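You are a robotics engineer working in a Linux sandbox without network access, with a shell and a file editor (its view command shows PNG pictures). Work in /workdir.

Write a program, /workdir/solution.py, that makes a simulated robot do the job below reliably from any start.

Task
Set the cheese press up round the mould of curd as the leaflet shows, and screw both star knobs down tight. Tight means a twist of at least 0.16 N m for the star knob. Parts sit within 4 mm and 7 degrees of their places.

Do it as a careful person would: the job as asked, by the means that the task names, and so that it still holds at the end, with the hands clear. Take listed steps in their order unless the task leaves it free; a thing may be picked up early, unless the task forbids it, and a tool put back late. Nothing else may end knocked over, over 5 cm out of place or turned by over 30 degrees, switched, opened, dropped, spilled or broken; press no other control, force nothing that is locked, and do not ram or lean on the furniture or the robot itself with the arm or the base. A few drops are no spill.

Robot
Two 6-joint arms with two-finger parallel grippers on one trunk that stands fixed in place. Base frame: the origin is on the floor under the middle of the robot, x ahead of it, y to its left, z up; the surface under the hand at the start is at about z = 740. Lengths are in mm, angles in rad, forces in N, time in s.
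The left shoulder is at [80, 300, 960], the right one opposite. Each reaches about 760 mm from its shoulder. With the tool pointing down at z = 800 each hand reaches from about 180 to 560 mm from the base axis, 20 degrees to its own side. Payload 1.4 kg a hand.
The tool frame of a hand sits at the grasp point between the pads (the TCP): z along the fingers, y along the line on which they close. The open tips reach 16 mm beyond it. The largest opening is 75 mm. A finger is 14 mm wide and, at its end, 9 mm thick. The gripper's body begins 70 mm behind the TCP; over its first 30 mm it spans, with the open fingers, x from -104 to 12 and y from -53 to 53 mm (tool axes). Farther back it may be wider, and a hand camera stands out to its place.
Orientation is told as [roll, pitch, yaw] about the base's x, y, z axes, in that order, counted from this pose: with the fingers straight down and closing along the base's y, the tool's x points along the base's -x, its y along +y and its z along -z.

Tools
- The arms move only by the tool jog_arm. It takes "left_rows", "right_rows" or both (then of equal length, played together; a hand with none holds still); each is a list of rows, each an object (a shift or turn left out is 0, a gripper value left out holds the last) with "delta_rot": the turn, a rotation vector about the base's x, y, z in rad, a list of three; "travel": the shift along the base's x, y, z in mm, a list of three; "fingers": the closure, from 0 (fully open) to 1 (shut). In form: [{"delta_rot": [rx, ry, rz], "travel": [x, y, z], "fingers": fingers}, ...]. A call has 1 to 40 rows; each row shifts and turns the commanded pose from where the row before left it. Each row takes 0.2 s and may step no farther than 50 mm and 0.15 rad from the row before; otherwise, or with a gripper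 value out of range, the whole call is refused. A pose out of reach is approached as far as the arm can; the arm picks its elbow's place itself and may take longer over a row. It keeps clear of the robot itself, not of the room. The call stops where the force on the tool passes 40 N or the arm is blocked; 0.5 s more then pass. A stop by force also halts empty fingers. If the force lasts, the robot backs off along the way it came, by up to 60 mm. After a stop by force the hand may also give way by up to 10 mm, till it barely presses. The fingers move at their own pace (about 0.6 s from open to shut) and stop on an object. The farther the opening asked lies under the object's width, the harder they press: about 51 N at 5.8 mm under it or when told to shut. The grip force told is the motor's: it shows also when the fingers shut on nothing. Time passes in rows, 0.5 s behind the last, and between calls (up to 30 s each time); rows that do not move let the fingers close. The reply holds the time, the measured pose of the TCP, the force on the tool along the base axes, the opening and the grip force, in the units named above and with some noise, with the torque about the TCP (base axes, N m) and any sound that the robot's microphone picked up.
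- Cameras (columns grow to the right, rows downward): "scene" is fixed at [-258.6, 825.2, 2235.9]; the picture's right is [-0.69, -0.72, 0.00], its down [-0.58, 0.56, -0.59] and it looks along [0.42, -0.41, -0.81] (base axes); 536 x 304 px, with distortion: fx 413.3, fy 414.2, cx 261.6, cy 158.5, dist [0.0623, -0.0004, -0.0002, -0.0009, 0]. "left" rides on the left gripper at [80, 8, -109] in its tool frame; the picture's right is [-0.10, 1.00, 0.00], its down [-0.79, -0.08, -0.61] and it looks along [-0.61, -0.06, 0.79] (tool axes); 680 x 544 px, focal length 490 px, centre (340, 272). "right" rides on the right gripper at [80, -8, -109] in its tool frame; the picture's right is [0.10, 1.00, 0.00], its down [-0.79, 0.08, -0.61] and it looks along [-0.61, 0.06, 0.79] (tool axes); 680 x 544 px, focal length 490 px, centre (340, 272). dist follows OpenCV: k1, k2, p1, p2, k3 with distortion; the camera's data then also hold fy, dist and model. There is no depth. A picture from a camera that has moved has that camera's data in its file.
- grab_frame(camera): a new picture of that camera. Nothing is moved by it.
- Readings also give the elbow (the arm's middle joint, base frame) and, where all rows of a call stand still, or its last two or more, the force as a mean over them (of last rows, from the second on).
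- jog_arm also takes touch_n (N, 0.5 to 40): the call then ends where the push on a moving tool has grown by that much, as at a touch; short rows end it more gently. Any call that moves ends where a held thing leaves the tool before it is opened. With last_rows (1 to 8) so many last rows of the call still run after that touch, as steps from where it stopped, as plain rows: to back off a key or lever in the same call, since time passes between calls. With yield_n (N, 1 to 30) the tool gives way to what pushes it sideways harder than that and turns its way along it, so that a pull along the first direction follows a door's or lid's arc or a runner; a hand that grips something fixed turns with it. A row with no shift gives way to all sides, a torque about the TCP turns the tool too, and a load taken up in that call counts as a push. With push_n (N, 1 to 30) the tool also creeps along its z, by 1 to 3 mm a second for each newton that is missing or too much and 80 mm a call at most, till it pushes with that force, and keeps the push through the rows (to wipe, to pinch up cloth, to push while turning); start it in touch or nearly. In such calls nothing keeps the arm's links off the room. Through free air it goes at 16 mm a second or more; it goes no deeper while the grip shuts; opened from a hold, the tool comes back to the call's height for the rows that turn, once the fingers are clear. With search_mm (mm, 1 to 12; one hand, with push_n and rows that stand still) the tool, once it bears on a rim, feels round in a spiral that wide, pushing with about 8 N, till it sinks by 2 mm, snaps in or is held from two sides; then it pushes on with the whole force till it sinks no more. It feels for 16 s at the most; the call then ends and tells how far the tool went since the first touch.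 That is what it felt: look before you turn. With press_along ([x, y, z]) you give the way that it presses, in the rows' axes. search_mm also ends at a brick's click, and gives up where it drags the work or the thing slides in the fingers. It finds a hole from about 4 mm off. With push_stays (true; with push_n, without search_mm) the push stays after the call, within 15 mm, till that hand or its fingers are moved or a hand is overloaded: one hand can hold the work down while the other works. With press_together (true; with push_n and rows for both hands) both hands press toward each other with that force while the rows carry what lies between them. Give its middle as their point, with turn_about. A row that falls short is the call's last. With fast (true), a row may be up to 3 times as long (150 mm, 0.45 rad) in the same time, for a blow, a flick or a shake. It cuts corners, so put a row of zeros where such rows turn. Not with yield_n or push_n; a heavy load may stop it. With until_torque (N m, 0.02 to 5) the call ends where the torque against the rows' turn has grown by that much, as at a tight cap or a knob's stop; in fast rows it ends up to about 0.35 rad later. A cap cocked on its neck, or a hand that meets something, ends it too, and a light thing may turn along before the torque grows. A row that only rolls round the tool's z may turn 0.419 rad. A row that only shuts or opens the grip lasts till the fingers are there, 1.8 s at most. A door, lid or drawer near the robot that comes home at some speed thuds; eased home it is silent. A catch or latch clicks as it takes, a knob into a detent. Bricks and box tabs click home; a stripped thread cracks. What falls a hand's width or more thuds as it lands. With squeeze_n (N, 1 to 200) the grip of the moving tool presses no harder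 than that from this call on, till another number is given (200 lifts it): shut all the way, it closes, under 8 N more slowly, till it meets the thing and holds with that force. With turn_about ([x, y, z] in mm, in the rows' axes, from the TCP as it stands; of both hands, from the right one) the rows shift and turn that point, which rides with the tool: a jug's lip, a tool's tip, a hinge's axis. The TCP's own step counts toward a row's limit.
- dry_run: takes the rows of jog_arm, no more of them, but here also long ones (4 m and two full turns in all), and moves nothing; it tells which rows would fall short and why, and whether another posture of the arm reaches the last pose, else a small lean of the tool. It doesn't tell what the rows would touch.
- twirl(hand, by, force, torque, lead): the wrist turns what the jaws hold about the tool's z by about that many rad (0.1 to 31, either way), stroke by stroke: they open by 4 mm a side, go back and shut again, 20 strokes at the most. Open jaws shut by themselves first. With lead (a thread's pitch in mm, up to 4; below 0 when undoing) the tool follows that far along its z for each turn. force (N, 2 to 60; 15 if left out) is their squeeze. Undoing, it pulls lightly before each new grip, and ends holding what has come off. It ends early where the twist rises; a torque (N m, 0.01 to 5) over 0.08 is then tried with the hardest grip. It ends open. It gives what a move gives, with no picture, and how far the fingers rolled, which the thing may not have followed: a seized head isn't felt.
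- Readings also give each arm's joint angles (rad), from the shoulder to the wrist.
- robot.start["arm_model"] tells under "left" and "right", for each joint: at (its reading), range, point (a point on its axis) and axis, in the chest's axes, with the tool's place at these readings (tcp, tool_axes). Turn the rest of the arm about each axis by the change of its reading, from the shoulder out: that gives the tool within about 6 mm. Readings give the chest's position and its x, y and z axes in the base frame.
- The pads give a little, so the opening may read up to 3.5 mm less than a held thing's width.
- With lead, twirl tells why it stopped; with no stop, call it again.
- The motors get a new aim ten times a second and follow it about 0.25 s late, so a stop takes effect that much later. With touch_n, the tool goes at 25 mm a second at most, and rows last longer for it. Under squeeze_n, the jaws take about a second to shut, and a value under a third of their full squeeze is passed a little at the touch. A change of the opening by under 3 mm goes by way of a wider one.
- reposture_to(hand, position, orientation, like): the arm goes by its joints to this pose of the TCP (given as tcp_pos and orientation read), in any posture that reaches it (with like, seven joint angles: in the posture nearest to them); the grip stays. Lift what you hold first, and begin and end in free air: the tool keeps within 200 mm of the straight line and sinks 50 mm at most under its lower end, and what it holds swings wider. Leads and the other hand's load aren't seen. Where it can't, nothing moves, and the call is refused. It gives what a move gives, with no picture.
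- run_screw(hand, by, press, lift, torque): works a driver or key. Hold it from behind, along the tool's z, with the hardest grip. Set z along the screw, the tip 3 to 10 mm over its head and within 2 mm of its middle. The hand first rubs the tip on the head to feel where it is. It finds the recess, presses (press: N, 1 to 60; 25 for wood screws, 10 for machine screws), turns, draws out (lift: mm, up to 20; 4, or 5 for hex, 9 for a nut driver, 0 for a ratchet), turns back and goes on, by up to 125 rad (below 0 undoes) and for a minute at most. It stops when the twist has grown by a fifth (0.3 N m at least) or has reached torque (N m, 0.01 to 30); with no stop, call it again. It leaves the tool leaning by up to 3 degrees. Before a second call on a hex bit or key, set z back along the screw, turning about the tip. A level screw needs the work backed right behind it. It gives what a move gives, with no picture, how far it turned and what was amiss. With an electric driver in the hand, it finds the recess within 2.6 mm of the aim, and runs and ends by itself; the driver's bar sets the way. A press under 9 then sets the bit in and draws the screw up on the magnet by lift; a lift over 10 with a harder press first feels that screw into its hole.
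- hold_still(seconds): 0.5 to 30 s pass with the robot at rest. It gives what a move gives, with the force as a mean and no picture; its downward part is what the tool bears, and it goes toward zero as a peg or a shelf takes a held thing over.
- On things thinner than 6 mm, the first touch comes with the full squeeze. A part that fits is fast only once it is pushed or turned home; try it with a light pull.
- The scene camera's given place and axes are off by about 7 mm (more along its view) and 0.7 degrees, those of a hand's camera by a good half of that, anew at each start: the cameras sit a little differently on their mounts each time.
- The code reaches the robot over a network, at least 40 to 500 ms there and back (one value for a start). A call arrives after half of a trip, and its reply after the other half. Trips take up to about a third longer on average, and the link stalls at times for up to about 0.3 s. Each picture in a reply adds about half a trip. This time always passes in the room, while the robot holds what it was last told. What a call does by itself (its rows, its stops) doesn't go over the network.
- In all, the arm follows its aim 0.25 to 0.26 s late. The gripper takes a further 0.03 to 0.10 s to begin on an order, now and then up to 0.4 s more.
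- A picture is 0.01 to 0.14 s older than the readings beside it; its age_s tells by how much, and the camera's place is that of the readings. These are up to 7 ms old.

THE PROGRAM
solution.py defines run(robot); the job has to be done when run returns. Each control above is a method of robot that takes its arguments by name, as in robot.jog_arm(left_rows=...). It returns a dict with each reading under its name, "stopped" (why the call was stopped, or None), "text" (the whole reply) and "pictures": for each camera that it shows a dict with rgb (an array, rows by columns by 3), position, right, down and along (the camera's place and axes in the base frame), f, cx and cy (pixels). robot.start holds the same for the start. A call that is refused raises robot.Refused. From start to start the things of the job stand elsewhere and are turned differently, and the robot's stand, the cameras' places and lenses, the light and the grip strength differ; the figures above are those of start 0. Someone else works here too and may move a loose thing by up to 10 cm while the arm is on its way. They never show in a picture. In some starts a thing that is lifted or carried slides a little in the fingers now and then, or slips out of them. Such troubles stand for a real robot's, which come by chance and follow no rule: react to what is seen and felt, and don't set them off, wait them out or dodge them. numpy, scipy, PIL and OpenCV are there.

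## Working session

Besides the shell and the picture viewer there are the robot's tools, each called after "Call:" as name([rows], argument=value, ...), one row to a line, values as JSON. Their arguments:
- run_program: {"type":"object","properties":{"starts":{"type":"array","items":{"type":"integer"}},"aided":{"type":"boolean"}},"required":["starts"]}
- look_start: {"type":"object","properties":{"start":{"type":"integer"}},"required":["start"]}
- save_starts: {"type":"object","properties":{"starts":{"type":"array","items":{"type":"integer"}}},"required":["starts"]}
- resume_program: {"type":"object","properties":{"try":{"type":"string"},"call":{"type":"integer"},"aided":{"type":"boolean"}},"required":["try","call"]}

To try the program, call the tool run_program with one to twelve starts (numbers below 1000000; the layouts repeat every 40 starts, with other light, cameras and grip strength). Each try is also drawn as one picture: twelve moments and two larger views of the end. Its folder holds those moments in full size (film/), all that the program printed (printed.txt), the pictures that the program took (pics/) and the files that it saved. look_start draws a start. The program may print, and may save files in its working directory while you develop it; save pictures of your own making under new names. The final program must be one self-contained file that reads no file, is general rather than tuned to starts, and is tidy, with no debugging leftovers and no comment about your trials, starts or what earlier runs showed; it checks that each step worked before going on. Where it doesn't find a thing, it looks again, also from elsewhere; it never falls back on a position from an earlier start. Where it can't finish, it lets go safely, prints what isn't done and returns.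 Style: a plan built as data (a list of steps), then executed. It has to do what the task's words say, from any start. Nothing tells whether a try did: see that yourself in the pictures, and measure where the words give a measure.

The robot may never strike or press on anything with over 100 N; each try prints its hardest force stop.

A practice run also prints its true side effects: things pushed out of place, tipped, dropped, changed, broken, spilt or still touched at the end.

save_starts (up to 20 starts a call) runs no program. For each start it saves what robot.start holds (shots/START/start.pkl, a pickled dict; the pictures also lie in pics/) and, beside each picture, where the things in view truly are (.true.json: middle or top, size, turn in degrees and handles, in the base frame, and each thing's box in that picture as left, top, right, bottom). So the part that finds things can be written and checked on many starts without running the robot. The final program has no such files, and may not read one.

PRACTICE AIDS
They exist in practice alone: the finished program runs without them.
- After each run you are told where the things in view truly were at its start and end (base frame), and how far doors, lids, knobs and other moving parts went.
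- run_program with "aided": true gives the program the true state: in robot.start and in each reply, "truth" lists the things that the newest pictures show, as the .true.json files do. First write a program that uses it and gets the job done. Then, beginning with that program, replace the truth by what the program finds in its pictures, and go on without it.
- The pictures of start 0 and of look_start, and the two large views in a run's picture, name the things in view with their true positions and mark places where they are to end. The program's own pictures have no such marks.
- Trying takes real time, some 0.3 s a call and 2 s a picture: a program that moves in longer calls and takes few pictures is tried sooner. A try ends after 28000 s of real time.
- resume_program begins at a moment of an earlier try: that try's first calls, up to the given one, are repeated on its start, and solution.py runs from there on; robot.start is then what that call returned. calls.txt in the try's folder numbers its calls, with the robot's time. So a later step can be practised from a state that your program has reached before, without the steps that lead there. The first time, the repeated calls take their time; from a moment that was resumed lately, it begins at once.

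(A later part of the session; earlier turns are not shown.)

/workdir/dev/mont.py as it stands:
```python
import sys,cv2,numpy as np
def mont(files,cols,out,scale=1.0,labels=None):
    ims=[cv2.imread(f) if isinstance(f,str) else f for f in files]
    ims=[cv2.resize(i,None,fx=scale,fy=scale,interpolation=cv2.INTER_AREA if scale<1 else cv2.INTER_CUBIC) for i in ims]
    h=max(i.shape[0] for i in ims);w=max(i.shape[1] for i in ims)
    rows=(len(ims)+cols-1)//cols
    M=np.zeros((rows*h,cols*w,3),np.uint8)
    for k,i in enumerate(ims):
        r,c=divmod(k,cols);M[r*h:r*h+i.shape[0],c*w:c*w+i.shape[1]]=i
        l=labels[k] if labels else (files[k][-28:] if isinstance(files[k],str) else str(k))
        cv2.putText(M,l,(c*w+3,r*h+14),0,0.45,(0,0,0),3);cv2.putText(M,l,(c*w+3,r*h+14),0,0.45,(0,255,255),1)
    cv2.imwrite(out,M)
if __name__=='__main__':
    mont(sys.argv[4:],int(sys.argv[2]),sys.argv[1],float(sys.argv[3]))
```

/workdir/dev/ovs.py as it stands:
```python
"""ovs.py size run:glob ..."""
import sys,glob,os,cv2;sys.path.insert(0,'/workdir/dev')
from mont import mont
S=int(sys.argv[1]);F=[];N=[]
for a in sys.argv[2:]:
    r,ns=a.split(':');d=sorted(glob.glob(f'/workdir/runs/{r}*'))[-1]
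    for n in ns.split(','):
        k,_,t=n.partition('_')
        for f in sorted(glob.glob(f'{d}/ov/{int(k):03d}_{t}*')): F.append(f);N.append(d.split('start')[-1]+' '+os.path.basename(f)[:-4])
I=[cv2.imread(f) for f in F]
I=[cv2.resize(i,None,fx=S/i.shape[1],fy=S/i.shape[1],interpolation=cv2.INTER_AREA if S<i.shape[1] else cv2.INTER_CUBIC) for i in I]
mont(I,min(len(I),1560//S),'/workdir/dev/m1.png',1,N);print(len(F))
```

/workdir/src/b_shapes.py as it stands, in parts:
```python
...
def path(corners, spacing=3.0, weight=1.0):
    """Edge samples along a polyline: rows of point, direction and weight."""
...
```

```bash
cd /workdir; python - <<'E'
import glob,re
for f in sorted(glob.glob('/workdir/runs/02[245]_*/lines.txt')):
    L=open(f).read().split('\n')
    for i,l in enumerate(L):
        if 'lined star' in l:
            nxt=[x for x in L[i+1:i+40] if 'creep' in x or 'sweep' in x or 'lined' in x or 'open' in x][:4]
            print(f[14:26],re.sub(r'\s+',' ',l.replace('lined star knob','')),'|',' | '.join(re.sub(r'\s+',' ',re.sub(r'^\[\d+\]|then.*|steps|T \[.*','',x)) for x in nxt[:3])[:150])
E
```

```text
022_start100 [333] (0, 0) [-0.1 -0.6 6.7] tilt 42 head 15 |  creep 6 [-1.2 -0.3 7.7]  |  sweep l turn 12 err [ 0.3 -0. 3.1] yaw -59/-60 F [-1.2, 0.4, 0.7]  |  creep 2 [ 0.2 0.1 -19. ] 
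022_start100 [362] (0, 0) [ 0.5 -2.2 6.7] tilt 42 head 67 |  creep 6 [1.1 0.5 8. ]  |  sweep r turn 12 err [0.5 0.2 4.4] yaw -7/-7 F [-2.0, -1.5, -1.9]  |  creep 2 [-0.6 0.8 -1.4] 
022_start100 [378] (-2.5, 0) [ 1.4 -0.4 5.2] tilt 42 head 67 |  creep 5 [0.7 0.5 8.1]  |  sweep r turn 12 err [-0.6 -0.7 3.4] yaw -7/-8 F [-1.1, -1.0, 1.5]  |  creep 2 [ -0. 0.9 -18.9] 
022_start105 [332] (0, 0) [-0.3 0.9 7.7] tilt 47 head 75 |  creep 7 [-1.2 -0.2 6.1]  |  sweep r turn 9 err [-0.4 0.6 3.4] yaw 23/23 F [-3.2, -2.8, -0.4]  |  creep 2 [ -0.3 0.2 -18.6] 
022_start105 [363] (0, 0) [-0.2 0.2 3.1] tilt 42 head 67 |  creep 5 [1.2 1.4 7.8]  |  sweep r turn 12 err [ 3.2 -0.6 3.9] yaw -8/-7 F [0.1, -0.1, 1.2]  |  creep 2 [-0.5 -0.1 1.6] 
022_start105 [377] (-2.5, 0) [ 1. -0.8 6.6] tilt 42 head 67 |  creep 6 [0.1 1. 7.5]  |  sweep r turn 12 err [-0.8 0.5 3.5] yaw -7/-7 F [-2.8, -2.6, 0.9]  |  creep 2 [ -0.3 0.5 -19. ] 
022_start108 [324] (0, 0) [-0.1 -0.4 7.5] tilt 42 head 82 |  creep 6 [ 0.4 -0.4 7.5]  |  sweep r turn 12 err [-2.5 -0.2 3.1] yaw 9/8 F [-1.7, -2.4, 1.7]  |  creep 1 [ 0.6 -0.5 -19.3] 
022_start108 [352] (0, 0) [-0.1 0.2 6.1] tilt 47 head 67 |  creep 6 [ 0.1 -0.8 8. ]  |  sweep r turn 12 err [-2.3 0.7 3.3] yaw -8/-8 F [-3.4, -2.4, 0.8]  |  creep 2 [ -0.3 0.5 -18.5] 
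022_start111 [374] (0, 0) [-0.1 0.4 7.5] tilt 42 head 15 |  creep 7 [ 0.9 -0.6 7. ]  |  sweep l turn 12 err [ 0.2 -0.9 3. ] yaw -60/-60 F [-2.8, 0.7, -1.0]  |  creep 2 [ 0.8 -0.1 1. ] 
022_start111 [389] (-2.5, 0) [-0.4 0.7 6.9] tilt 42 head 15 |  creep 6 [-0.6 -0.4 8.3]  |  sweep l turn 12 err [1.5 3. 3.2] yaw -59/-60 F [2.6, 1.1, 1.7]  |  creep 2 [-0.4 -2.5 1.4] 
022_start111 [408] (3, 0) [0.1 0.1 1.8] tilt 42 head 15 |  creep 5 [ 0.8 -0.6 7.3]  |  sweep l turn 12 err [ 0.6 -0.4 2.6] yaw -60/-60 F [-2.5, 0.3, -1.5]  |  creep 2 [ 0.4 -0.2 1.6] 
022_start111 [426] (0, 3) [-0.2 -1.2 5.5] tilt 42 head 15 |  creep 6 [ 1.2 -1.1 6.6]  |  sweep l turn 12 err [-0.8 0.5 1.7] yaw -60/-60 F [-2.6, 0.0, -0.6]  |  creep 1 [ 0.2 -0.1 -19.7] 
022_start111 [457] (0, 0) [0.4 0.4 2. ] tilt 42 head 60 |  creep 5 [0.5 0.5 7.5]  |  sweep r turn 12 err [ 0.6 -0. 3.6] yaw -15/-15 F [-1.1, -1.3, -1.1]  |  creep 2 [-0.6 0.8 2. ] 
022_start111 [470] (-2.5, 0) [ 0.9 -0.3 5.1] tilt 42 head 60 |  creep 6 [ 0.8 -0.5 7.4]  |  sweep r turn 12 err [-2.1 -0.8 3.7] yaw -15/-15 F [-3.4, -1.6, 0.3]  |  creep 1 [ -0. 0.1 -19.6] 
022_start115 [329] (0, 0) [0.1 0.9 2.7] tilt 42 head 82 |  creep 5 [-0.1 0.5 9.6]  |  sweep r turn 12 err [-0.7 -1.3 3.5] yaw 8/7 F [-5.8, -8.0, -2.8]  |  creep 2 [-0.2 0.2 -0.4] 
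022_start115 [343] (-2.5, 0) [0. 0.6 4.6] tilt 42 head 82 |  creep 5 [0.2 0.5 8.9]  |  sweep r turn 12 err [-2.6 1.5 2.5] yaw 9/8 F [-2.7, -2.3, -0.8]  |  creep 2 [ -0.3 -0.2 -18.9] 
022_start115 [372] (0, 0) [-0.7 -0.7 5.5] tilt 47 head 60 |  creep 5 [1.5 0.8 9.2]  |  sweep r turn 12 err [ 0.9 -0.8 3.7] yaw -15/-15 F [0.4, -0.7, 0.4]  |  creep 2 [ 0. 0.7 -0.5] 
022_start115 [386] (-2.5, 0) [0.8 0. 6.8] tilt 47 head 60 |  creep 6 [-0.1 1.2 8.9]  |  sweep r turn 12 err [-0.8 -0.3 3.3] yaw -14/-15 F [-1.9, -1.2, 1.7]  |  creep 2 [ -0.4 0.6 -19.3] 
022_start119 [324] (0, 0) [ 1.3 -1.3 4.4] tilt 47 head 75 |  creep 6 [ 0.3 -0.8 5.3]  |  sweep r turn 11 err [-0.1 -0.5 2.9] yaw 8/7 F [-0.2, -1.6, -0.1]  |  creep 2 [ 0.1 -0.1 -18.7] 
022_start119 [354] (0, 0) [-1.1 -0.7 3.8] tilt 42 head 60 |  creep 5 [2.9 1.6 8.7]  |  sweep r turn 12 err [ 0.7 -0.3 3.4] yaw -15/-15 F [-5.7, -5.9, -1.8]  |  creep 2 [0.3 0.3 0.4] 
022_start119 [368] (-2.5, 0) [ 0.4 -1. 5.4] tilt 42 head 60 |  creep 5 [1.9 0.7 7.5]  |  sweep r turn 12 err [-0.9 0.6 2.6] yaw -14/-16 F [-1.3, -1.9, -0.5]  |  creep 2 [ -0.3 0.6 -18.2] 
024_start122 [346] (0, 0) [-0.6 1. 4.5] tilt 42 head 15 |  creep 6 [-0.2 1. 8.1]  |  sweep l turn 12 err [-0. 0.5 3.7] yaw -60/-60 F [-4.0, 0.5, 3.2]  |  creep 2 [ -0.1 0.6 -19.1] 
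024_start122 [376] (0, 0) [-0.1 -0.3 4.6] tilt 42 head 75 |  creep 5 [ 0.8 1.3 10.3]  |  sweep r turn 12 err [1.2 0.3 3.9] yaw -0/0 F [2.2, 1.3, 1.0]  |  creep 2 [ 0.2 0.4 -1.1] 
024_start122 [390] (-2.5, 0) [0.9 0.1 6.2] tilt 42 head 75 |  creep 5 [ 0.5 -0.2 9.8]  |  sweep r turn 12 err [ 0.8 -0.3 3.6] yaw 0/-0 F [-2.1, -2.2, 1.6]  |  creep 2 [ -0.3 0.8 -19. ] 
024_start124 [332] (0, 0) [-0.1 0.3 3.9] tilt 47 head 0 |  creep 6 [-1.1 0.6 7.3]  |  sweep l turn 12 err [0.8 1.2 3.1] yaw -75/-75 F [-3.7, 1.5, 1.9]  |  creep 2 [ 0.4 0.8 -18.6] 
024_start124 [361] (0, 0) [-1.2 -0.9 4.7] tilt 42 head 52 |  creep 5 [-0.1 -0. 9.7]  |  sweep r turn 12 err [ 2.7 -0.4 4. ] yaw -22/-22 F [-6.0, -5.0, -1.0]  |  creep 3 [-0.1 0.1 0.7] 
024_start124 [376] (-2.5, 0) [1.2 0.3 4.1] tilt 42 head 52 |  creep 5 [0.5 0.4 8.7]  |  sweep r turn 12 err [-1.4 1.3 3.3] yaw -22/-23 F [-1.9, -1.6, 3.1]  |  creep 2 [ -0.1 -0.2 -18.8] 
024_start125 [342] (0, 0) [0.7 0.4 7. ] tilt 43 head 82 |  creep 6 [0.4 0.9 7.6]  |  sweep r turn 12 err [2.1 0.8 4.7] yaw 7/7 F [5.0, 6.4, 3.9]  |  creep 2 [-1.6 0. -0.3] 
024_start125 [361] (-2.5, 0) [ 0.8 -0.4 5.6] tilt 43 head 82 |  creep 6 [-0.2 0.7 7.2]  |  sweep r turn 12 err [-2.2 0.2 3.4] yaw 8/7 F [-4.8, -3.7, -0.6]  |  creep 1 [ -1. 1.3 -19.2] 
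024_start125 [389] (0, 0) [0.5 2. 7.1] tilt 47 head 60 |  creep 6 [-0.7 -0.8 7.5]  |  sweep r turn 12 err [-0.7 -0.4 3.8] yaw -15/-15 F [-3.0, -1.8, 2.0]  |  creep 2 [ -0.6 0.6 -18.9] 
024_start127 [368] (0, 0) [0.6 1.1 6.8] tilt 42 head 67 |  creep 6 [0.9 0.9 6.8]  |  sweep r turn 12 err [ 3.6 -0.9 3.9] yaw -8/-8 F [0.2, -1.6, 1.8]  |  creep 3 [ 0.5 1.3 -2. ] 
024_start127 [383] (-2.5, 0) [0.1 0.8 3.2] tilt 42 head 67 |  creep 6 [0. 0.1 7.1]  |  sweep r turn 12 err [-1.6 0.3 3.2] yaw -7/-8 F [-4.9, -2.6, -1.5]  |  creep 2 [ 0.1 0.4 -19.3] 
024_start127 [446] (0, 0) [0.9 1.6 6.6] tilt 42 head 52 |  creep 6 [1.9 0.8 7.4]  |  sweep r turn 12 err [ 1.2 -1.4 3.8] yaw -23/-22 F [-0.5, -0.7, 0.9]  |  creep 2 [0.9 2.5 0.9] 
024_start127 [461] (-2.5, 0) [ 1. -0.9 5. ] tilt 42 head 52 |  creep 6 [-0.9 0.4 7.2]  |  sweep r turn 12 err [-0.7 -0.3 3.4] yaw -22/-22 F [-4.1, -1.5, 0.6]  |  creep 2 [ -0.3 1.2 -18.8] 
024_start128 [343] (0, 0) [-0.8 0.3 1.3] tilt 47 head 67 |  creep 5 [-1.1 1. 7.3]  |  sweep r turn 9 err [-0.5 -1.1 2.8] yaw 15/15 F [-3.2, -4.1, -0.2]  |  creep 2 [ 0.1 -0.2 -18.9] 
024_start128 [371] (0, 0) [-0.8 0.3 3.9] tilt 42 head 60 |  creep 6 [1.5 0.7 6.8]  |  sweep r turn 12 err [1.4 0.2 4.5] yaw -15/-15 F [-1.2, -1.5, -0.9]  |  creep 2 [ 0. -0.3 -1. ] 
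024_start128 [385] (-2.5, 0) [0.6 0.3 5. ] tilt 42 head 60 |  creep 6 [0.1 1.3 6.6]  |  sweep r turn 12 err [-0.8 -0.4 4. ] yaw -14/-15 F [-2.5, -2.1, 1.1]  |  creep 2 [ -0.3 0.5 -19.2] 
024_start130 [367] (0, 0) [0.3 0.9 7. ] tilt 43 head 0 |  creep 6 [ 0.9 -1.6 6.5]  |  sweep l turn 12 err [-1.7 -2.2 3.9] yaw -75/-75 F [-3.0, 0.0, 0.3]  |  creep 3 [ 1.2 -0. 0. ] 
024_start130 [384] (-2.5, 0) [-0.2 -0.1 4.4] tilt 43 head 0 |  creep 6 [0. 0.8 6.6]  |  sweep l turn 12 err [-1.7 1.5 4. ] yaw -74/-75 F [-3.3, 3.1, 2.0]  |  creep 3 [-1.4 -0.8 -5.8] 
024_start130 [399] (3, 0) [-1.5 0.3 7.2] tilt 43 head 0 |  creep 6 [ 2.7 -0.9 6.6]  |  sweep l turn 12 err [-2. -6.6 0.1] yaw -76/-75 F [-2.8, -0.7, -1.6]  |  creep 2 [1.7 2.3 2.1] 
024_start130 [415] (0, 3) [-0.7 -1. 5.3] tilt 43 head 0 |  creep 6 [-1.2 -0.1 6.5]  |  sweep l turn 12 err [-0.5 2. 3.6] yaw -75/-75 F [-5.4, 1.3, 0.4]  |  creep 2 [ 0.1 0.3 -19.2] 
024_start130 [447] (0, 0) [-1.4 0.1 6.3] tilt 47 head 60 |  creep 5 [ 2.2 0.7 10.3]  |  sweep r turn 12 err [ 4. -1.5 3.2] yaw -15/-15 F [-1.4, -2.9, -0.8]  |  creep 3 [-0.6 1.3 -2.1] 
024_start130 [461] (-2.5, 0) [-0.9 -0.2 7.5] tilt 47 head 60 |  creep 6 [-0.4 0.6 10.8]  |  sweep r turn 12 err [-3.4 -2.8 2.6] yaw -14/-15 F [-5.6, -2.4, 1.6]  |  creep 2 [ -0.4 0.9 -19.6] 
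024_start131 [356] (0, 0) [1.1 0.2 5.5] tilt 42 head 67 |  creep 6 [-0.1 -0.6 7.8]  |  sweep r turn 12 err [-0.3 0.7 3.6] yaw -7/-8 F [-2.7, -3.2, 0.0]  |  creep 1 [ -0.2 0.2 -19.9] 
024_start131 [384] (0, 0) [-0.9 -0.3 4.7] tilt 42 head 52 |  creep 6 [3.4 1.2 8.5]  |  sweep r turn 12 err [ 3. -1.9 4.2] yaw -23/-22 F [2.2, 0.7, 2.1]  |  creep 3 [-0.3 0.9 -0.4] 
024_start131 [400] (-2.5, 0) [ 0.4 -1. 3.3] tilt 42 head 52 |  creep 5 [0.3 0.6 8.3]  |  sweep r turn 12 err [-0.5 0.6 3.6] yaw -22/-23 F [-3.3, -0.3, 1.3]  |  creep 2 [ -0. -0.1 -19.4] 
024_start133 [337] (0, 0) [ 0.8 -0.7 7. ] tilt 47 head 15 |  creep 7 [-0.8 -0.6 5.1]  |  sweep l turn 12 err [0.5 1.4 2.9] yaw -59/-60 F [-2.1, -0.5, 1.7]  |  creep 2 [ 0.2 0.4 -18.9] 
024_start133 [370] (0, 0) [ 0.9 -1.1 3.7] tilt 42 head 60 |  creep 5 [ 0.2 -0.5 8.8]  |  sweep r turn 11 err [-0.5 0.1 3.8] yaw -7/-8 F [-2.4, -3.2, -0.5]  |  creep 3 [ 0.3 0.3 -1.1] 
024_start133 [384] (-2.5, 0) [ 0.2 -0.2 4.7] tilt 42 head 60 |  creep 6 [0.2 0. 6.9]  |  sweep r turn 11 err [-0.7 0.3 3.2] yaw -7/-8 F [-3.9, -2.1, -1.6]  |  creep 1 [ -0.4 1. -19.7] 
024_start134 [358] (0, 0) [0.3 0.5 5.9] tilt 42 head 75 |  creep 6 [0.2 1.8 6.9]  |  sweep r turn 12 err [ 2.2 -0.6 3.7] yaw -0/0 F [-0.9, -0.9, 1.3]  |  creep 4 [-1.1 0.6 -0.1] 
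024_start134 [375] (-2.5, 0) [0.6 0.2 4.8] tilt 42 head 75 |  creep 6 [ 0.3 -0.3 6.6]  |  sweep r turn 12 err [-1.1 -0.3 3.5] yaw 1/-0 F [-1.3, -1.9, 1.4]  |  creep 2 [ -0.3 0.6 -18.8] 
024_start134 [404] (0, 0) [ 0.4 -0.1 6.3] tilt 43 head 60 |  creep 6 [0.5 0.2 8.3]  |  sweep r turn 12 err [3.7 0.1 4. ] yaw -15/-15 F [-1.6, -1.2, 0.1]  |  creep 2 [-0.5 1.2 -0.7] 
024_start134 [419] (-2.5, 0) [-0.4 -0.7 3.7] tilt 43 head 60 |  creep 5 [-0.4 -0.1 8.1]  |  sweep r turn 12 err [-1.9 0.1 3.5] yaw -14/-15 F [-1.5, 0.8, 2.7]  |  creep 2 [ -0. 0.7 -18.9] 
024_start136 [339] (0, 0) [0.6 0.6 3. ] tilt 47 head 68 |  creep 6 [-0.8 -0.6 5.4]  |  sweep r turn 10 err [-0.4 0.9 3.6] yaw 8/7 F [-2.0, -3.1, -0.2]  |  creep 2 [ -0. 0.1 -19. ] 
024_start136 [369] (0, 0) [-0.9 -1.2 5.9] tilt 42 head 60 |  creep 6 [-1.1 -1. 8.9]  |  sweep r turn 12 err [-0.1 1.2 3.2] yaw -15/-15 F [-3.3, -2.3, -0.2]  |  creep 2 [ -0.2 0.2 -19.1] 
024_start143 [356] (0, 0) [-0.2 -0.6 1.8] tilt 42 head 90 |  creep 5 [0.5 1. 8. ]  |  sweep r turn 12 err [ 0.8 -0.1 4. ] yaw 15/15 F [-0.1, -0.3, 0.3]  |  creep 2 [-0.2 0.5 1.3] 
024_start143 [370] (-2.5, 0) [-0.2 -0.4 2.6] tilt 42 head 90 |  creep 5 [ 0.2 -0.2 7.9]  |  sweep r turn 12 err [-2.6 0. 4. ] yaw 16/15 F [-1.0, -2.1, -0.8]  |  creep 1 [ -0.4 0.3 -20. ] 
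024_start143 [397] (0, 0) [-0.9 -0.2 7.3] tilt 42 head 75 |  creep 6 [2. 1.6 8.7]  |  sweep r turn 12 err [3.3 0.7 4.1] yaw 0/0 F [-0.8, -1.5, -0.4]  |  creep 3 [-0.2 0.3 -1.5] 
024_start143 [413] (-2.5, 0) [0.3 0.7 6. ] tilt 42 head 75 |  creep 6 [-0.9 0.1 8.4]  |  sweep r turn 12 err [-2.2 -0.2 3.9] yaw 1/-0 F [-3.5, -2.3, 3.4]  |  creep 2 [ -0. -0.3 -19. ] 
024_start153 [338] (0, 0) [0.6 0.6 7.7] tilt 42 head 7 |  creep 6 [-1.1 1.3 7.8]  |  sweep l turn 12 err [-0.6 0.1 3. ] yaw -68/-68 F [-4.2, 2.7, 2.2]  |  creep 2 [ 0.9 1.2 -18.6] 
024_start153 [400] (0, 0) [-0.1 0.1 7. ] tilt 42 head 75 |  creep 6 [-0.6 -1.6 8. ]  |  sweep r turn 12 err [-1.3 0.5 2.9] yaw -0/-1 F [0.8, 0.7, 3.3]  |  creep 2 [ -0.2 0.3 -18.7] 
025_start137 [338] (0, 0) [-0.6 0.5 4.7] tilt 47 head 82 |  creep 6 [1.7 2.1 7.6]  |  sweep r turn 11 err [ 0.7 -0.4 2.4] yaw 15/15 F [-0.6, -2.0, -1.7]  |  creep 1 [-0.7 -0.3 -1.3] 
025_start137 [355] (-2.5, 0) [0.7 0.1 4.8] tilt 47 head 82 |  creep 6 [0.3 0.4 7.6]  |  sweep r turn 11 err [-1.4 -0.5 3.7] yaw 16/15 F [-0.2, -0.5, -0.5]  |  creep 1 [ -0.8 1.1 -19.7] 
025_start137 [385] (0, 0) [-0.5 -0.3 6.2] tilt 42 head 7 |  creep 6 [-0.8 0.7 7.4]  |  sweep l turn 12 err [-0.5 1.5 3. ] yaw -67/-68 F [-2.1, 1.6, -0.3]  |  creep 2 [ 0.4 0. -18.6] 
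025_start138 [477] (0, 0) [0.8 0. 0.9] tilt 53 head 67 |  creep 5 [ 0.3 -0.7 7.6]  |  sweep r turn 11 err [ 0.3 -0.9 3.3] yaw -0/-0 F [-2.8, -2.6, -0.1]  |  creep 2 [ -0.1 -0.2 -18.5] 
025_start138 [505] (0, 0) [-0.7 -1.1 4.4] tilt 42 head 52 |  creep 5 [ 0. -0.6 9.7]  |  sweep r turn 12 err [1.3 0.7 3.8] yaw -22/-22 F [-1.9, -1.4, -0.2]  |  creep 2 [ 0.3 0.1 -0.6] 
025_start138 [518] (-2.5, 0) [-0.9 0.2 5.6] tilt 42 head 52 |  creep 6 [-0. 0.9 9.1]  |  sweep r turn 12 err [-0.2 -0.2 3.4] yaw -23/-23 F [-0.1, 0.3, 1.0]  |  creep 2 [ -0.2 0.1 -18.7] 
025_start139 [329] (0, 0) [-0.3 1. 7.3] tilt 52 head 7 |  creep 6 [ 0.4 -0.2 8.8]  |  sweep l turn 12 err [-0.5 -0.5 2.4] yaw -68/-68 F [-4.4, 1.0, -0.2]  |  creep 2 [ 0.3 1.2 -18.9] 
025_start139 [359] (0, 0) [ 0.2 -0.4 3.2] tilt 47 head 67 |  creep 5 [ 0. -0. 7.3]  |  sweep r turn 12 err [-0.6 -0.8 3.5] yaw -7/-7 F [-2.2, -2.0, -0.2]  |  creep 2 [ -0.4 0.2 -18.7] 
025_start142 [336] (0, 0) [-0.1 0.7 5.5] tilt 47 head 67 |  creep 5 [-0.9 -1.2 8.2]  |  sweep r turn 9 err [-0.2 0. 2.9] yaw 15/15 F [-7.7, -9.3, -2.0]  |  creep 2 [ -0.3 0.6 -18.3] 
025_start142 [364] (0, 0) [-0.4 -0.8 5.7] tilt 42 head 60 |  creep 5 [-1.1 -0.4 9.9]  |  sweep r turn 12 err [-1. 1.4 3.3] yaw -15/-15 F [-2.5, -1.1, 0.2]  |  creep 2 [ 0.1 0.4 -18.8] 
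025_start144 [387] (0, 0) [-0.4 0.6 6.3] tilt 42 head 75 |  creep 6 [-0.8 -0.3 7.9]  |  sweep r turn 12 err [-0.5 0.2 2.9] yaw 0/-0 F [-8.0, -8.4, -3.4]  |  creep 2 [ 0. 0. -19.1] 
025_start144 [415] (0, 0) [0. 0.5 6.4] tilt 47 head 60 |  creep 6 [ 2. -0.2 7.6]  |  sweep r turn 12 err [ 2.8 -0.8 4.3] yaw -15/-15 F [0.6, 0.3, 1.4]  |  creep 2 [-0.7 0.6 0.6] 
025_start144 [430] (-2.5, 0) [ 0.3 -1. 6.1] tilt 47 head 60 |  creep 6 [0.8 0.3 7.7]  |  sweep r turn 12 err [-0.1 -0.2 3.4] yaw -15/-15 F [-2.3, -0.9, 1.7]  |  creep 2 [ -0.5 -0.1 -19.6] 
025_start146 [488] (0, 0) [-0.4 -0.3 4.2] tilt 42 head 15 |  creep 5 [-1.2 1.2 8.2]  |  sweep l turn 12 err [ 1.2 -0. 3.5] yaw -60/-60 F [-5.5, 0.8, -0.1]  |  creep 2 [ 0. 0.3 -18.8] 
025_start146 [517] (0, 0) [-0.2 -1.4 3.2] tilt 42 head 67 |  creep 5 [ 1.5 0.8 10.4]  |  sweep r turn 12 err [ 0.1 -2. 3.3] yaw -8/-8 F [-1.4, -1.6, 0.3]  |  creep 4 [-0.2 -0.1 2.8] 
025_start146 [537] (-2.5, 0) [-1. 0.2 5.9] tilt 42 head 67 |  creep 5 [-0.4 0.9 11.4]  |  sweep r turn 12 err [-0.8 0.1 2.4] yaw -7/-8 F [-2.7, -1.5, -0.8]  |  creep 2 [ 0.4 0.6 -0.6] 
025_start146 [550] (3, 0) [-0.4 -1.9 5.6] tilt 42 head 67 |  creep 5 [1. 1.9 9.8]  |  sweep r turn 12 err [0.3 0.4 2.6] yaw -8/-8 F [-3.0, -3.7, -1.9]  |  creep 2 [-0.3 0.4 1.7] 
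025_start146 [564] (0, 3) [1.6 0.2 4.6] tilt 42 head 67 |  creep 5 [1.4 0.3 9.6]  |  sweep r turn 12 err [ 1.1 -0.4 3.4] yaw -8/-8 F [-1.0, -1.4, -0.1]  |  creep 2 [ 0.1 -1.9 -12.2] 
025_start146 [578] (0, -3) [ 1.2 -0.1 7.6] tilt 42 head 67 |  creep 6 [0.5 0.8 9.8]  |  sweep r turn 12 err [ 2.6 -1.4 3.3] yaw -8/-7 F [-0.3, -1.0, 0.9]  |  creep 2 [ -4.8 -2.3 -11.2] 
025_start146 [614] (0, 0) [ 0.6 -1.3 3. ] tilt 47 head 60 |  creep 4 [1.1 1.1 9.9]  |  sweep r turn 12 err [-0.6 -1.1 3.4] yaw -15/-15 F [-1.9, -2.7, -1.5]  |  creep 3 [-0.3 0.6 -0.6] 
025_start146 [629] (-2.5, 0) [ 1. -0.6 5.2] tilt 47 head 60 |  creep 5 [-0.9 0.2 9.6]  |  sweep r turn 12 err [ 0.4 -1.1 2.9] yaw -14/-15 F [-0.9, -0.8, 0.8]  |  creep 2 [ -0.8 1.1 -19.1] 
025_start149 [372] (0, 0) [-0.3 0.8 5.8] tilt 47 head 15 |  creep 6 [-0.5 -0.2 6.5]  |  sweep l turn 12 err [-0.3 -0.5 2.9] yaw -59/-60 F [-1.9, 0.6, 1.1]  |  creep 2 [ 0.3 0.2 -18.5] 
025_start149 [402] (0, 0) [-0.6 0.4 5. ] tilt 42 head 67 |  creep 5 [2.3 1.6 9. ]  |  sweep r turn 12 err [ 1.1 -1.5 3.9] yaw -8/-7 F [-1.5, -1.4, 0.1]  |  creep 2 [ 0.2 -0.8 -1. ] 
025_start149 [416] (-2.5, 0) [ 0.6 -0.6 3. ] tilt 42 head 67 |  creep 5 [-0.9 0.3 9. ]  |  sweep r turn 12 err [0.5 0.7 3.1] yaw -7/-7 F [-0.6, -0.2, 2.2]  |  creep 2 [ -0.5 1. -18.7] 
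025_start150 [365] (0, 0) [-0.5 -0.3 3.2] tilt 47 head 82 |  creep 2 [-0.4 -0.3 7. ]  |  sweep r turn 12 err [-2.7 0.2 3.7] yaw 8/7 F [-0.9, -0.9, 0.7]  |  creep 1 [ 1.6 -1.5 -19.2] 
025_start150 [389] (0, 0) [ 0. -0.6 1.3] tilt 42 head 60 |  creep 5 [ 0.2 -0.8 6.8]  |  sweep r turn 12 err [-0.9 1.5 4. ] yaw -15/-16 F [1.5, -0.7, 2.4]  |  creep 2 [ 0.1 -0.4 -18.6] 
025_start152 [459] (0, 0) [-0.5 -0. 2.4] tilt 42 head 75 |  creep 5 [-0.1 -1.1 7.3]  |  sweep r turn 12 err [-1.8 1.5 3.6] yaw 0/-0 F [-2.8, -2.7, 0.5]  |  creep 1 [ 0.1 0.4 -19.5] 
025_start152 [522] (0, 0) [ 1. -0.1 5.9] tilt 42 head 52 |  creep 6 [ 0. -0. 8.6]  |  sweep r turn 12 err [-0.3 0.9 3.9] yaw -22/-23 F [-3.0, -1.9, 0.8]  |  creep 2 [ 0.6 -0.2 0.2] 
025_start152 [536] (-2.5, 0) [-0.7 0.1 5.8] tilt 42 head 52 |  creep 6 [-0.1 1. 8.2]  |  sweep r turn 12 err [-0.6 1.9 3.7] yaw -22/-23 F [1.6, 2.3, 0.9]  |  creep 2 [ -0.5 1.4 -18.8] 
025_start154 [329] (0, 0) [-0.5 -0.9 4.2] tilt 42 head 67 |  creep 5 [ 0. -0.3 8.6]  |  sweep r turn 12 err [-0.6 1.3 2.7] yaw -7/-8 F [-1.6, -2.5, -1.1]  |  creep 2 [ 0.2 0.3 -18.6] 
025_start154 [359] (0, 0) [-0.8 0. 5. ] tilt 47 head 45 |  creep 5 [0.6 0.5 8.8]  |  sweep r turn 12 err [ 0.8 -0.1 3.9] yaw -30/-30 F [-1.8, -0.1, 0.1]  |  creep 2 [ 0.3 0.5 -1.4] 
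025_start154 [376] (-2.5, 0) [-0.4 -0.4 5.8] tilt 47 head 45 |  creep 6 [ 1.4 -0.2 7.4]  |  sweep r turn 12 err [0.9 1.1 3.2] yaw -29/-30 F [-1.6, -0.3, 1.7]  |  creep 2 [ -1. 1.7 -18.2] 
025_start156 [347] (0, 0) [-0.5 -0.4 6.1] tilt 47 head 15 |  creep 6 [ 1.4 -0.1 7.7]  |  sweep l turn 12 err [ 2.6 -4. 4.2] yaw -60/-60 F [1.2, -0.6, 2.0]  |  creep 2 [ -4. 2.9 -11. ] 
025_start156 [362] (-2.5, 0) [-0.4 -0.8 4.4] tilt 47 head 15 |  creep 5 [-0.1 1. 9.3]  |  sweep l turn 12 err [0.7 2.6 4.1] yaw -59/-60 F [-2.3, 1.9, 1.9]  |  creep 2 [-0.1 -0.9 -0.8] 
025_start156 [376] (3, 0) [-0.4 -2.3 6.3] tilt 47 head 15 |  creep 6 [ 1.6 -0.5 8.6]  |  sweep l turn 12 err [ 1.9 -1.9 4.1] yaw -60/-60 F [-1.2, 0.0, 1.4]  |  creep 3 [-0.1 1.7 -0.5] 
025_start156 [391] (0, 3) [-0. -1.1 7.3] tilt 47 head 15 |  creep 6 [ 0.1 -0.4 8.2]  |  sweep l turn 12 err [0.5 0.8 3.3] yaw -59/-60 F [-1.1, -0.3, 1.5]  |  creep 2 [ 0.2 0.8 -19.3] 
025_start156 [423] (0, 0) [0.2 1. 4.9] tilt 42 head 0 |  creep 6 [ 0.7 -0.6 7.7]  |  sweep l turn 12 err [1.3 0.9 3.3] yaw -74/-75 F [-2.1, 2.3, 0.0]  |  creep 2 [ 0.7 0.7 -19. ] 
025_start158 [422] (0, 0) [1.7 0.3 5.2] tilt 53 head 15 |  creep 6 [-0.4 0.2 8.1]  |  sweep l turn 12 err [-1.1 0.9 3.3] yaw -60/-60 F [-4.8, 1.2, 0.4]  |  creep 2 [ 0.1 1.4 -18.6] 
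025_start158 [452] (0, 0) [ 0.4 -1.9 6. ] tilt 42 head 60 |  creep 5 [ 1.3 0.3 10.4]  |  sweep r turn 12 err [0.1 0.1 4.2] yaw -15/-15 F [5.8, 4.1, 3.4]  |  creep 2 [-0.2 0.7 0.9] 
025_start158 [470] (-2.5, 0) [0.3 0.8 7.7] tilt 42 head 60 |  creep 6 [-0.3 -0.5 10. ]  |  sweep r turn 12 err [-1.2 0.7 3.2] yaw -15/-15 F [-3.2, -1.5, -1.0]  |  creep 2 [ -0.2 0.7 -19.3] 
```

```bash
cd /workdir; python - <<'E'
import glob,re,numpy as np,pickle
np.set_printoptions(precision=2,suppress=True)
R={}
for f in sorted(glob.glob('/workdir/runs/02[245]_*/lines.txt')):
    L=open(f).read().split('\n');head=None
    st=pickle.load(open(f.replace('lines.txt','state0.pkl'),'rb'));py=np.arctan2(st['press'][1][1,0],st['press'][1][0,0])
    for i,l in enumerate(L):
        if ' lined ' in l: head=float(l.split()[-1]);tilt=float(l.split()[-3])
        if 'sweep' in l and ('turn' in l): head=float(l.split('yaw ')[1].split('/')[0]) if 'lined' in ''.join(L[max(i-14,0):i]) else head
        m=re.search(r'placed (.*?) was \[(.*?)\].* seen \[(.*?)\]',l)
        if m and head is not None:
            p=np.array(m[3].split(),float);nm=m[1]
            if abs(p[1])>60: p[1]-=np.sign(p[1])*88
            a=np.radians(head)-py;u=np.array([np.cos(a),np.sin(a)])
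            R.setdefault(nm,[]).append([p[:2]@u,p[:2]@[-u[1],u[0]],p[2]]);head=None
for k,v in R.items(): v=np.array(v);print(k,len(v),np.median(v,0),v.std(0))
E
grep -h " load " runs/025_start15*/lines.txt | grep -E "n(8[5-9]|9[0-5]) " | head -5; python dev/ovs.py 390 025_start146:513_load,517_load,614_load,507_match 025_start149:402_load 025_start158:452_load 024_start143:356_load,397_load
```

```text
[216]  load shift [-0.   0.   0.1] turn [ 0.  -0.4 -0. ] sc 0.75 fill 0.68 n86 
[218]  load shift [ 0. -0. -0.] turn [-0.  -0.1  0. ] sc 0.78 fill 0.60 n86 
[221]  load shift [ 0.1  0.  -0.1] turn [-0.1  0.1  0. ] sc 0.77 fill 0.58 n86 
[356]  load shift [-0.9  0.   1. ] turn [-0.3 -0.4  0.2] sc 0.77 fill 0.52 n89 
[358]  load shift [-0.4  0.   0.8] turn [-0.2  0.3  0.1] sc 0.82 fill 0.57 n89 
8Traceback (most recent call last):
  File "<stdin>", line 6, in <module>
FileNotFoundError: [Errno 2] No such file or directory: '/workdir/runs/022_start103/state0.pkl'
```

View /workdir/dev/m1.png

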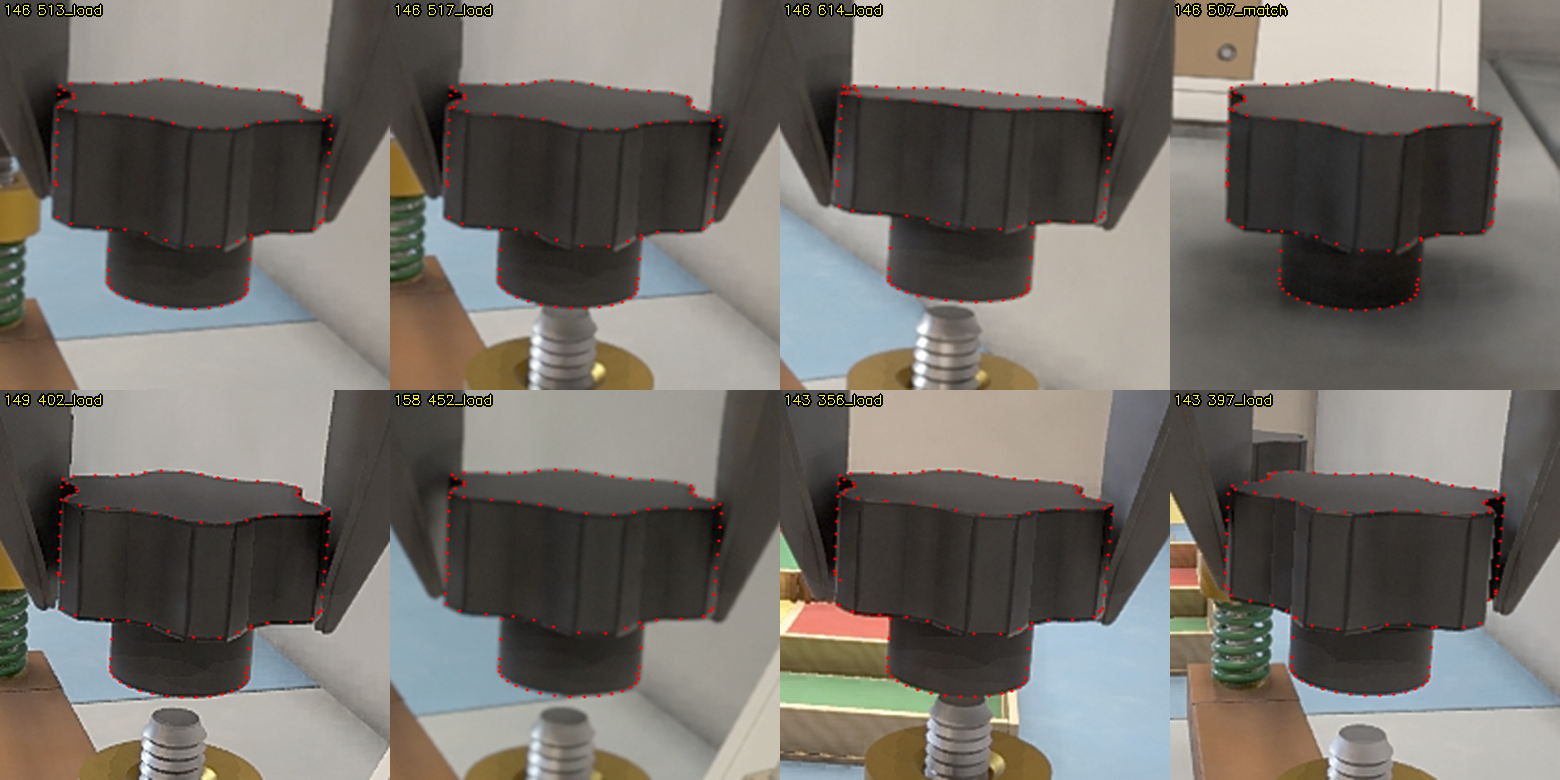

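```bash
cd /workdir; python - <<'E'
import glob,re,numpy as np,pickle,os
np.set_printoptions(precision=2,suppress=True)
R={}
for f in sorted(glob.glob('/workdir/runs/02[245]_*/lines.txt')):
    L=open(f).read().split('\n');head=None
    if not os.path.exists(f.replace('lines.txt','state0.pkl')): continue
    st=pickle.load(open(f.replace('lines.txt','state0.pkl'),'rb'));py=np.arctan2(st['press'][1][1,0],st['press'][1][0,0]);fresh=False
    for i,l in enumerate(L):
        if ' lined ' in l: head=float(l.split()[-1]);fresh=True
        if 'sweep' in l and ('turn' in l) and fresh: head=float(l.split('yaw ')[1].split('/')[0]);fresh=False
        m=re.search(r'placed (.*?) was \[(.*?)\].* seen \[(.*?)\]',l)
        if m and head is not None:
            nm=m[1];o=[]
            for g in (2,3):
                p=np.array(m[g].split(),float)
                if abs(p[1])>60: p[1]-=np.sign(p[1])*88
                a=np.radians(head)-py;u=np.array([np.cos(a),np.sin(a)]);o+=[p[:2]@u,p[:2]@[-u[1],u[0]]]
            R.setdefault(nm,[]).append(o+[p[2]]);head=None
for k,v in R.items(): v=np.array(v);print(k,len(v),np.median(v,0),v.std(0))
E
sed -n 1,253p src/h_plan.py
```

```text
whey tray 31 [ 0.52 -0.51 -0.21 -0.03 22.6 ] [1.62 2.11 0.9  0.74 0.44]
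mould 30 [ 1.25 -0.39  0.14 -0.44 28.6 ] [1.06 1.88 1.05 0.8  0.67]
follower 30 [ 0.71 -0.36  0.61 -0.18 81.  ] [1.27 2.03 0.83 0.73 0.54]
pusher block 30 [ 0.53 -0.36  0.46 -0.41 91.9 ] [1.05 2.11 0.89 1.01 0.63]
bar 30 [  0.45  -0.44   0.15  -0.04 133.95] [1.64 1.28 0.94 0.65 0.88]
spring 60 [  0.53  -0.37  -0.1    0.12 150.9 ] [1.22 2.03 0.82 0.77 1.43]
collar 60 [  0.69  -0.1    0.67   0.23 183.25] [0.87 1.88 0.53 0.65 1.07]
star knob 60 [ -2.61  -0.06  -2.25   0.52 210.35] [1.08 1.55 0.62 0.76 0.8 ]


# ---------------------------------------------------------------- choosing grips and ways

PAD = np.array([-1.0, 0.0, 7.0])  # the middle of the pads' ends, in the tool's frame
TILTS = np.array([-30, -15, 0, 15, 25, 35, 42, 47, 53, 60, 68, 76]) * DEG
BACK_OFF, HOVER = 50.0, 12.0
KNOB_OPEN, STROKE_GRIP = 56.0, (6, 0, 15)


def wide_open(part):
    return min(part.width + 24, 75)


def just_open(part):
    return part.width + 10


def grip_pose(spot, tilt):
    axes = tool_axes(0, tilt)
    return Pose(np.array(spot) - axes @ PAD, axes)


def spins(part, for_pick):
    """The turns of a part about its own axis that make no difference."""
    if part is BAR or (for_pick and part in (TRAY, KNOB)):
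        leeway = (0,) if part is BAR else (-12, 0, 12)
        return [spin + by * DEG for spin in np.arange(0, 6.28, part.period) for by in leeway]
    return np.arange(0, 360, 10) * DEG


def ways_out(tool):
    """The moves that take open fingers off a part: back along them, slantwise, or straight up."""
    return [-tool.R[:, 2] * BACK_OFF, unit(UP - tool.R[:, 2]) * BACK_OFF, UP * BACK_OFF]


@dataclass
class Option:
    """A pose at which a hand can take or leave a part."""
    cost: float
    tool: Pose
    way_out: np.ndarray


def with_load(balls, part, held):
    """The hand's balls and those of a part at its pose in the tool's frame."""
    load = part_balls(part)
    return np.vstack([balls, np.c_[held.world(load[:, :3]), load[:, 3]]])


def exit_gap(model, tool, balls, obstacles):
    """The gap on the best straight way from a pose into the open."""
    ways = [UP * 180] + [UP * 40 + 150 * way for way in (np.cross(UP, tool.R[:, 1]), -AHEAD)]
    ends = [tool.shifted(way) for way in ways]
    return max((clearance(model, tool.way_to(end, 16, 1), balls, obstacles).min()
                for end, ease in zip(ends, slack(model, ends)) if ease > 0), default=0)


def best_option(model, room, thing, resting, grip, rise, taking):
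    """The cheapest way to have a part in this grip at a resting pose and rise above it; None if there is none."""
    part, obstacles, best = thing.part, room.obstacles(thing), None
    balls = hand_balls(model.side, wide_open(part) if taking else just_open(part))
    tools = [spun(resting, spin) @ grip for spin in spins(part, taking)]
    ease = np.minimum(slack(model, tools), slack(model, [tool.shifted(UP * rise) for tool in tools]))
    q = model.joints(stacked(tools))
    strains = 6 * np.maximum(0.25 - ease, 0) + 0.5 * np.abs(q[:, 4] - np.pi / 2) + 0.1 * np.abs(q[:, 5])
    reached = [k for k in np.argsort(strains) if ease[k] > 0]
    for k, gap in zip(reached, reached and clearance(model, [tools[k] for k in reached], balls, obstacles)):
        tool, own = tools[k], [TABLE_TOP, Body(part.shape, resting if taking else tools[k] @ grip.inverse())]
        if gap < 3 or (best and best.cost <= strains[k] + 0.2 * max(14 - gap, 0)):
            continue
        gap = min(gap, *clearance(model, [tool.shifted(UP * rise * share) for share in (0.5, 1)], balls, obstacles))
        if gap > 3 and not taking:
            loaded = with_load(balls, part, grip.inverse())
            gap = min(gap, exit_gap(model, tool.shifted(UP * rise), loaded, obstacles))
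        for rank, way in enumerate(ways_out(tool) if gap > 3 else []):
            poses = [tool.shifted(way * share) for share in (0, 0.33, 0.66, 1)]
            if slack(model, poses).min() > 0 and clearance(model, poses, balls, own).min() > 0.5:
                least = min(gap, clearance(model, poses[1:], balls, obstacles).min())
                cost = strains[k] + 0.2 * rank + 0.2 * max(14 - least, 0)
                if least > 3 and (not best or cost < best.cost):
                    best = Option(cost, tool, way)
    return best


@dataclass
class Carry:
    """One hand takes a part in one grip and leaves it somewhere else."""
    cost: float
    manner: tuple  # the side, the spot that is gripped, and the tool's tilt
    take: Option
    leave: Option

    @property
    def side(self):
        return self.manner[0]


def options_at(models, room, thing, resting, rise):
    """A function that tells how a part can be taken or left at a resting pose in each manner."""
    @lru_cache(None)
    def option(side, spot, tilt, taking):
        grip = grip_pose(spot, tilt)
        if thing.part is KNOB and not taking and resting.p[2] > TABLE + BLOCK_TOP:
            if tilt < 40 * DEG or len(turning_room(models[side], room.obstacles(thing), resting.p, grip)) < 8:
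                return None
        return best_option(models[side], room, thing, resting, grip, rise, taking)

    return option


def best_carry(part, source, goal, tried):
    """The cheapest carry between two places; what is like the manners already tried costs more."""
    def bother(manner):
        likeness = sum(a == b for other in tried for a, b in zip(manner, other))
        return 0.6 * abs(manner[2] - 20 * DEG) + 0.4 * part.grips.index(manner[1]) + 0.4 * likeness

    best = None
    for manner in sorted(product(SIDES, part.grips, TILTS), key=bother):
        take = (not best or bother(manner) < best.cost) and source(*manner, True)
        leave = take and goal(*manner, False)
        if leave and (not best or bother(manner) + take.cost + leave.cost < best.cost):
            best = Carry(bother(manner) + take.cost + leave.cost, manner, take, leave)
    return best


def free_spots(room, thing):
    """Resting poses where a part can be set down between two grips, the handiest first."""
    if thing.part is BAR:
        return [room.press @ upright(0, 0, BLOCK_TOP, yaw) for yaw in np.arange(-45, 46, 15) * DEG]
    places = room.press.world(list(product(np.arange(-160, 121, 20), np.arange(-360, 361, 20), [0])))
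    gap = gaps(room.obstacles(thing), places[:, None] + UP * 12, np.array([thing.part.radius + 25]))
    score = np.linalg.norm(places - (thing.pose.p + [400, 0, TABLE]) / 2, axis=1) - 5 * gap + np.where(gap < 0, np.inf, 0)
    spots = []
    while len(spots) < 10 and np.isfinite(score.min()):
        spots.append(upright(*places[score.argmin()]))
        score[np.linalg.norm(places - spots[-1].p, axis=1) < 60] = np.inf
    return spots


def plan_carry(models, room, thing, goal, lift, rise, tried):
    """The next carry that brings a part toward its goal, and where it ends; both None if there is no way."""
    source, end = options_at(models, room, thing, thing.pose, lift), options_at(models, room, thing, goal, rise)
    direct = best_carry(thing.part, source, end, tried)
    cost, best = (direct.cost, (direct, goal)) if direct else (np.inf, (None, None))
    for spot in free_spots(room, thing):
        if cost < 4 + len(tried):
            break
        between = options_at(models, room, thing, spot, 20)
        first = best_carry(thing.part, source, between, tried)
        second = first and best_carry(thing.part, between, end, tried)
        if second and max(first.cost, second.cost) + 1.5 < cost:
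            cost, best = max(first.cost, second.cost) + 1.5, (first, spot)
    return best


def turning_room(model, obstacles, place, grip):
    """The longest run of headings, clockwise, at which a hand can hold a knob at the top of its rod."""
    yaws = np.arange(120, -121, -7.5) * DEG
    tools = [upright(*place + UP * lift, yaw) @ grip for yaw in yaws for lift in (20, 0, -12)]
    fits = (slack(model, tools) > 0.04) & (clearance(model, tools, hand_balls(model.side, KNOB_OPEN), obstacles) > 6)
    best, run = [], []
    for yaw, fit_here in zip(yaws, fits.reshape(-1, 3).all(1)):
        run = run + [yaw] if fit_here else []
        best = max(best, run, key=len)
    return best


def plan_strokes(models, room, knob):
    """The side, grip and headings for the longest strokes that turn a knob by a whole number of lobes."""
    obstacles, plans = room.obstacles(knob), []
    for side, tilt in product(SIDES, np.array([47, 53, 42, 60, 35, 68]) * DEG):
        grip = grip_pose(STROKE_GRIP, tilt)
        yaws = turning_room(models[side], obstacles, knob.pose.p, grip)
        count = max(count for count in (0, 9, 17) if count <= len(yaws))
        plans.append((count, side, grip, yaws[(len(yaws) - count) // 2:][:count]))
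    return max(plans, key=lambda plan: plan[0])[1:]


def corners_round(model, end):
    """Poses above and behind one end of a way, turned as it is or facing away from the shoulder."""
    inward = unit((arm_base(model.side) - end.p) * LEVEL)
    backs = [0 * UP] + [way * far for way in (np.cross(UP, end.R[:, 1]), -AHEAD) for far in (75, 150)]
    facing = wrap(heading(-inward) - heading(end.R[:, 1]) + np.pi / 2)
    places = [end.shifted(UP * up + back) for up in (0, 40, 110, 160, 190) for back in backs]
    return places[1:] + [place.swung(facing, place.p) for place in places]


def corners_between(start, goal, count):
    """Poses strewn round the way between two poses, leaning as these do."""
    chance, between = np.random.default_rng(count), start.way_to(goal, 10, 0.06)
    low, high = np.minimum(start.p, goal.p) - [220, 100, 0], np.maximum(start.p, goal.p) + [30, 100, 240]
    return [Pose(chance.uniform(low, high), yawed(chance.uniform(-0.8, 0.8)) @ between[k].R)
            for k in chance.integers(len(between), size=count)]


def shortest_way(nodes, passable):
    """The nodes on a short way from the first to the second; steps are only tested when a way needs them."""
    places, axes = np.array([node.p for node in nodes]), np.array([node.R.ravel() for node in nodes])
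    angles = np.arccos(np.clip((axes @ axes.T - 1) / 2, -1, 1))
    length, passed = 25 + np.linalg.norm(places[:, None] - places, axis=2) + 80 * angles, set()
    for _ in range(600):
        total, before = dijkstra(length.T, indices=1, return_predecessors=True)
        if not np.isfinite(total[0]):
            break
        way = [0]
        while way[-1] != 1:
            way.append(before[way[-1]])
        for a, b in zip(way, way[1:]):
            poses = [] if (a, b) in passed else nodes[a].way_to(nodes[b], 10, 0.06)
            if poses and not (passable(poses[len(poses) // 8::len(poses) // 4 + 1]).all() and passable(poses).all()):
                length[a, b] = length[b, a] = np.inf
                length[[a, b]] += 8
                break
            passed.add((a, b))
        else:
            return [nodes[k] for k in way[1:]]
    return None


def route(model, start, goal, balls, bodies):
    """Corners of a way between two tool poses that keeps the balls clear of the bodies; None if there is none."""
    end_gaps, margin = clearance(model, [start, goal], balls, bodies) - 1.5, 16
    least_slack = min(0, *slack(model, [start, goal])) - 0.02

    def passable(poses):
        from_ends = np.linalg.norm(stacked(poses).p[:, None] - [start.p, goal.p], axis=2)
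        margins = np.minimum((end_gaps + 0.1 * from_ends).min(1), margin)
        return (slack(model, poses) > least_slack) & (clearance(model, poses, balls, bodies) > margins)

    if passable(start.way_to(goal, 10, 0.06)).all():
        return [goal]
    for count, margin in ((60, 16), (400, 14), (200, 8)):
        corners = corners_round(model, start) + corners_round(model, goal) + corners_between(start, goal, count)
        way = shortest_way([start, goal, *compress(corners, passable(corners))], passable)
        if way:
            return way
    return None


def viewpoints(model, room, point, yaw, tilt, distance, roll, without):
    """Tool poses from which the hand's camera sees a point below the fingertips, the nearest to the wish first."""
    balls, found = hand_balls(model.side, 75), []
    gaze = np.array([-np.sin(0.37), 0, np.cos(0.37)])
    for swing, lean_by, farther in product(np.arange(-60, 61, 15), (-30, -20, -10, 0, 10, 20, 30), (0, 40, 90, 150)):
        axes = tool_axes(yaw + swing * DEG, tilt + lean_by * DEG, roll)
        tool = Pose(point - axes @ (gaze * (distance + farther) + model.mount.p), axes)
        found.append((abs(swing) + 1.5 * abs(lean_by) + 0.3 * farther, tool))
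    for _, tool in sorted(found, key=lambda entry: entry[0]):
        eye = (tool @ model.mount).p
        if (slack(model, [tool])[0] > 0.08 and clearance(model, [tool], balls, room.obstacles() + [TABLE_TOP])[0] > 22
                and not any(body.hides(eye, point[None])[0] for body in room.in_sight(without))):
            yield tool
```

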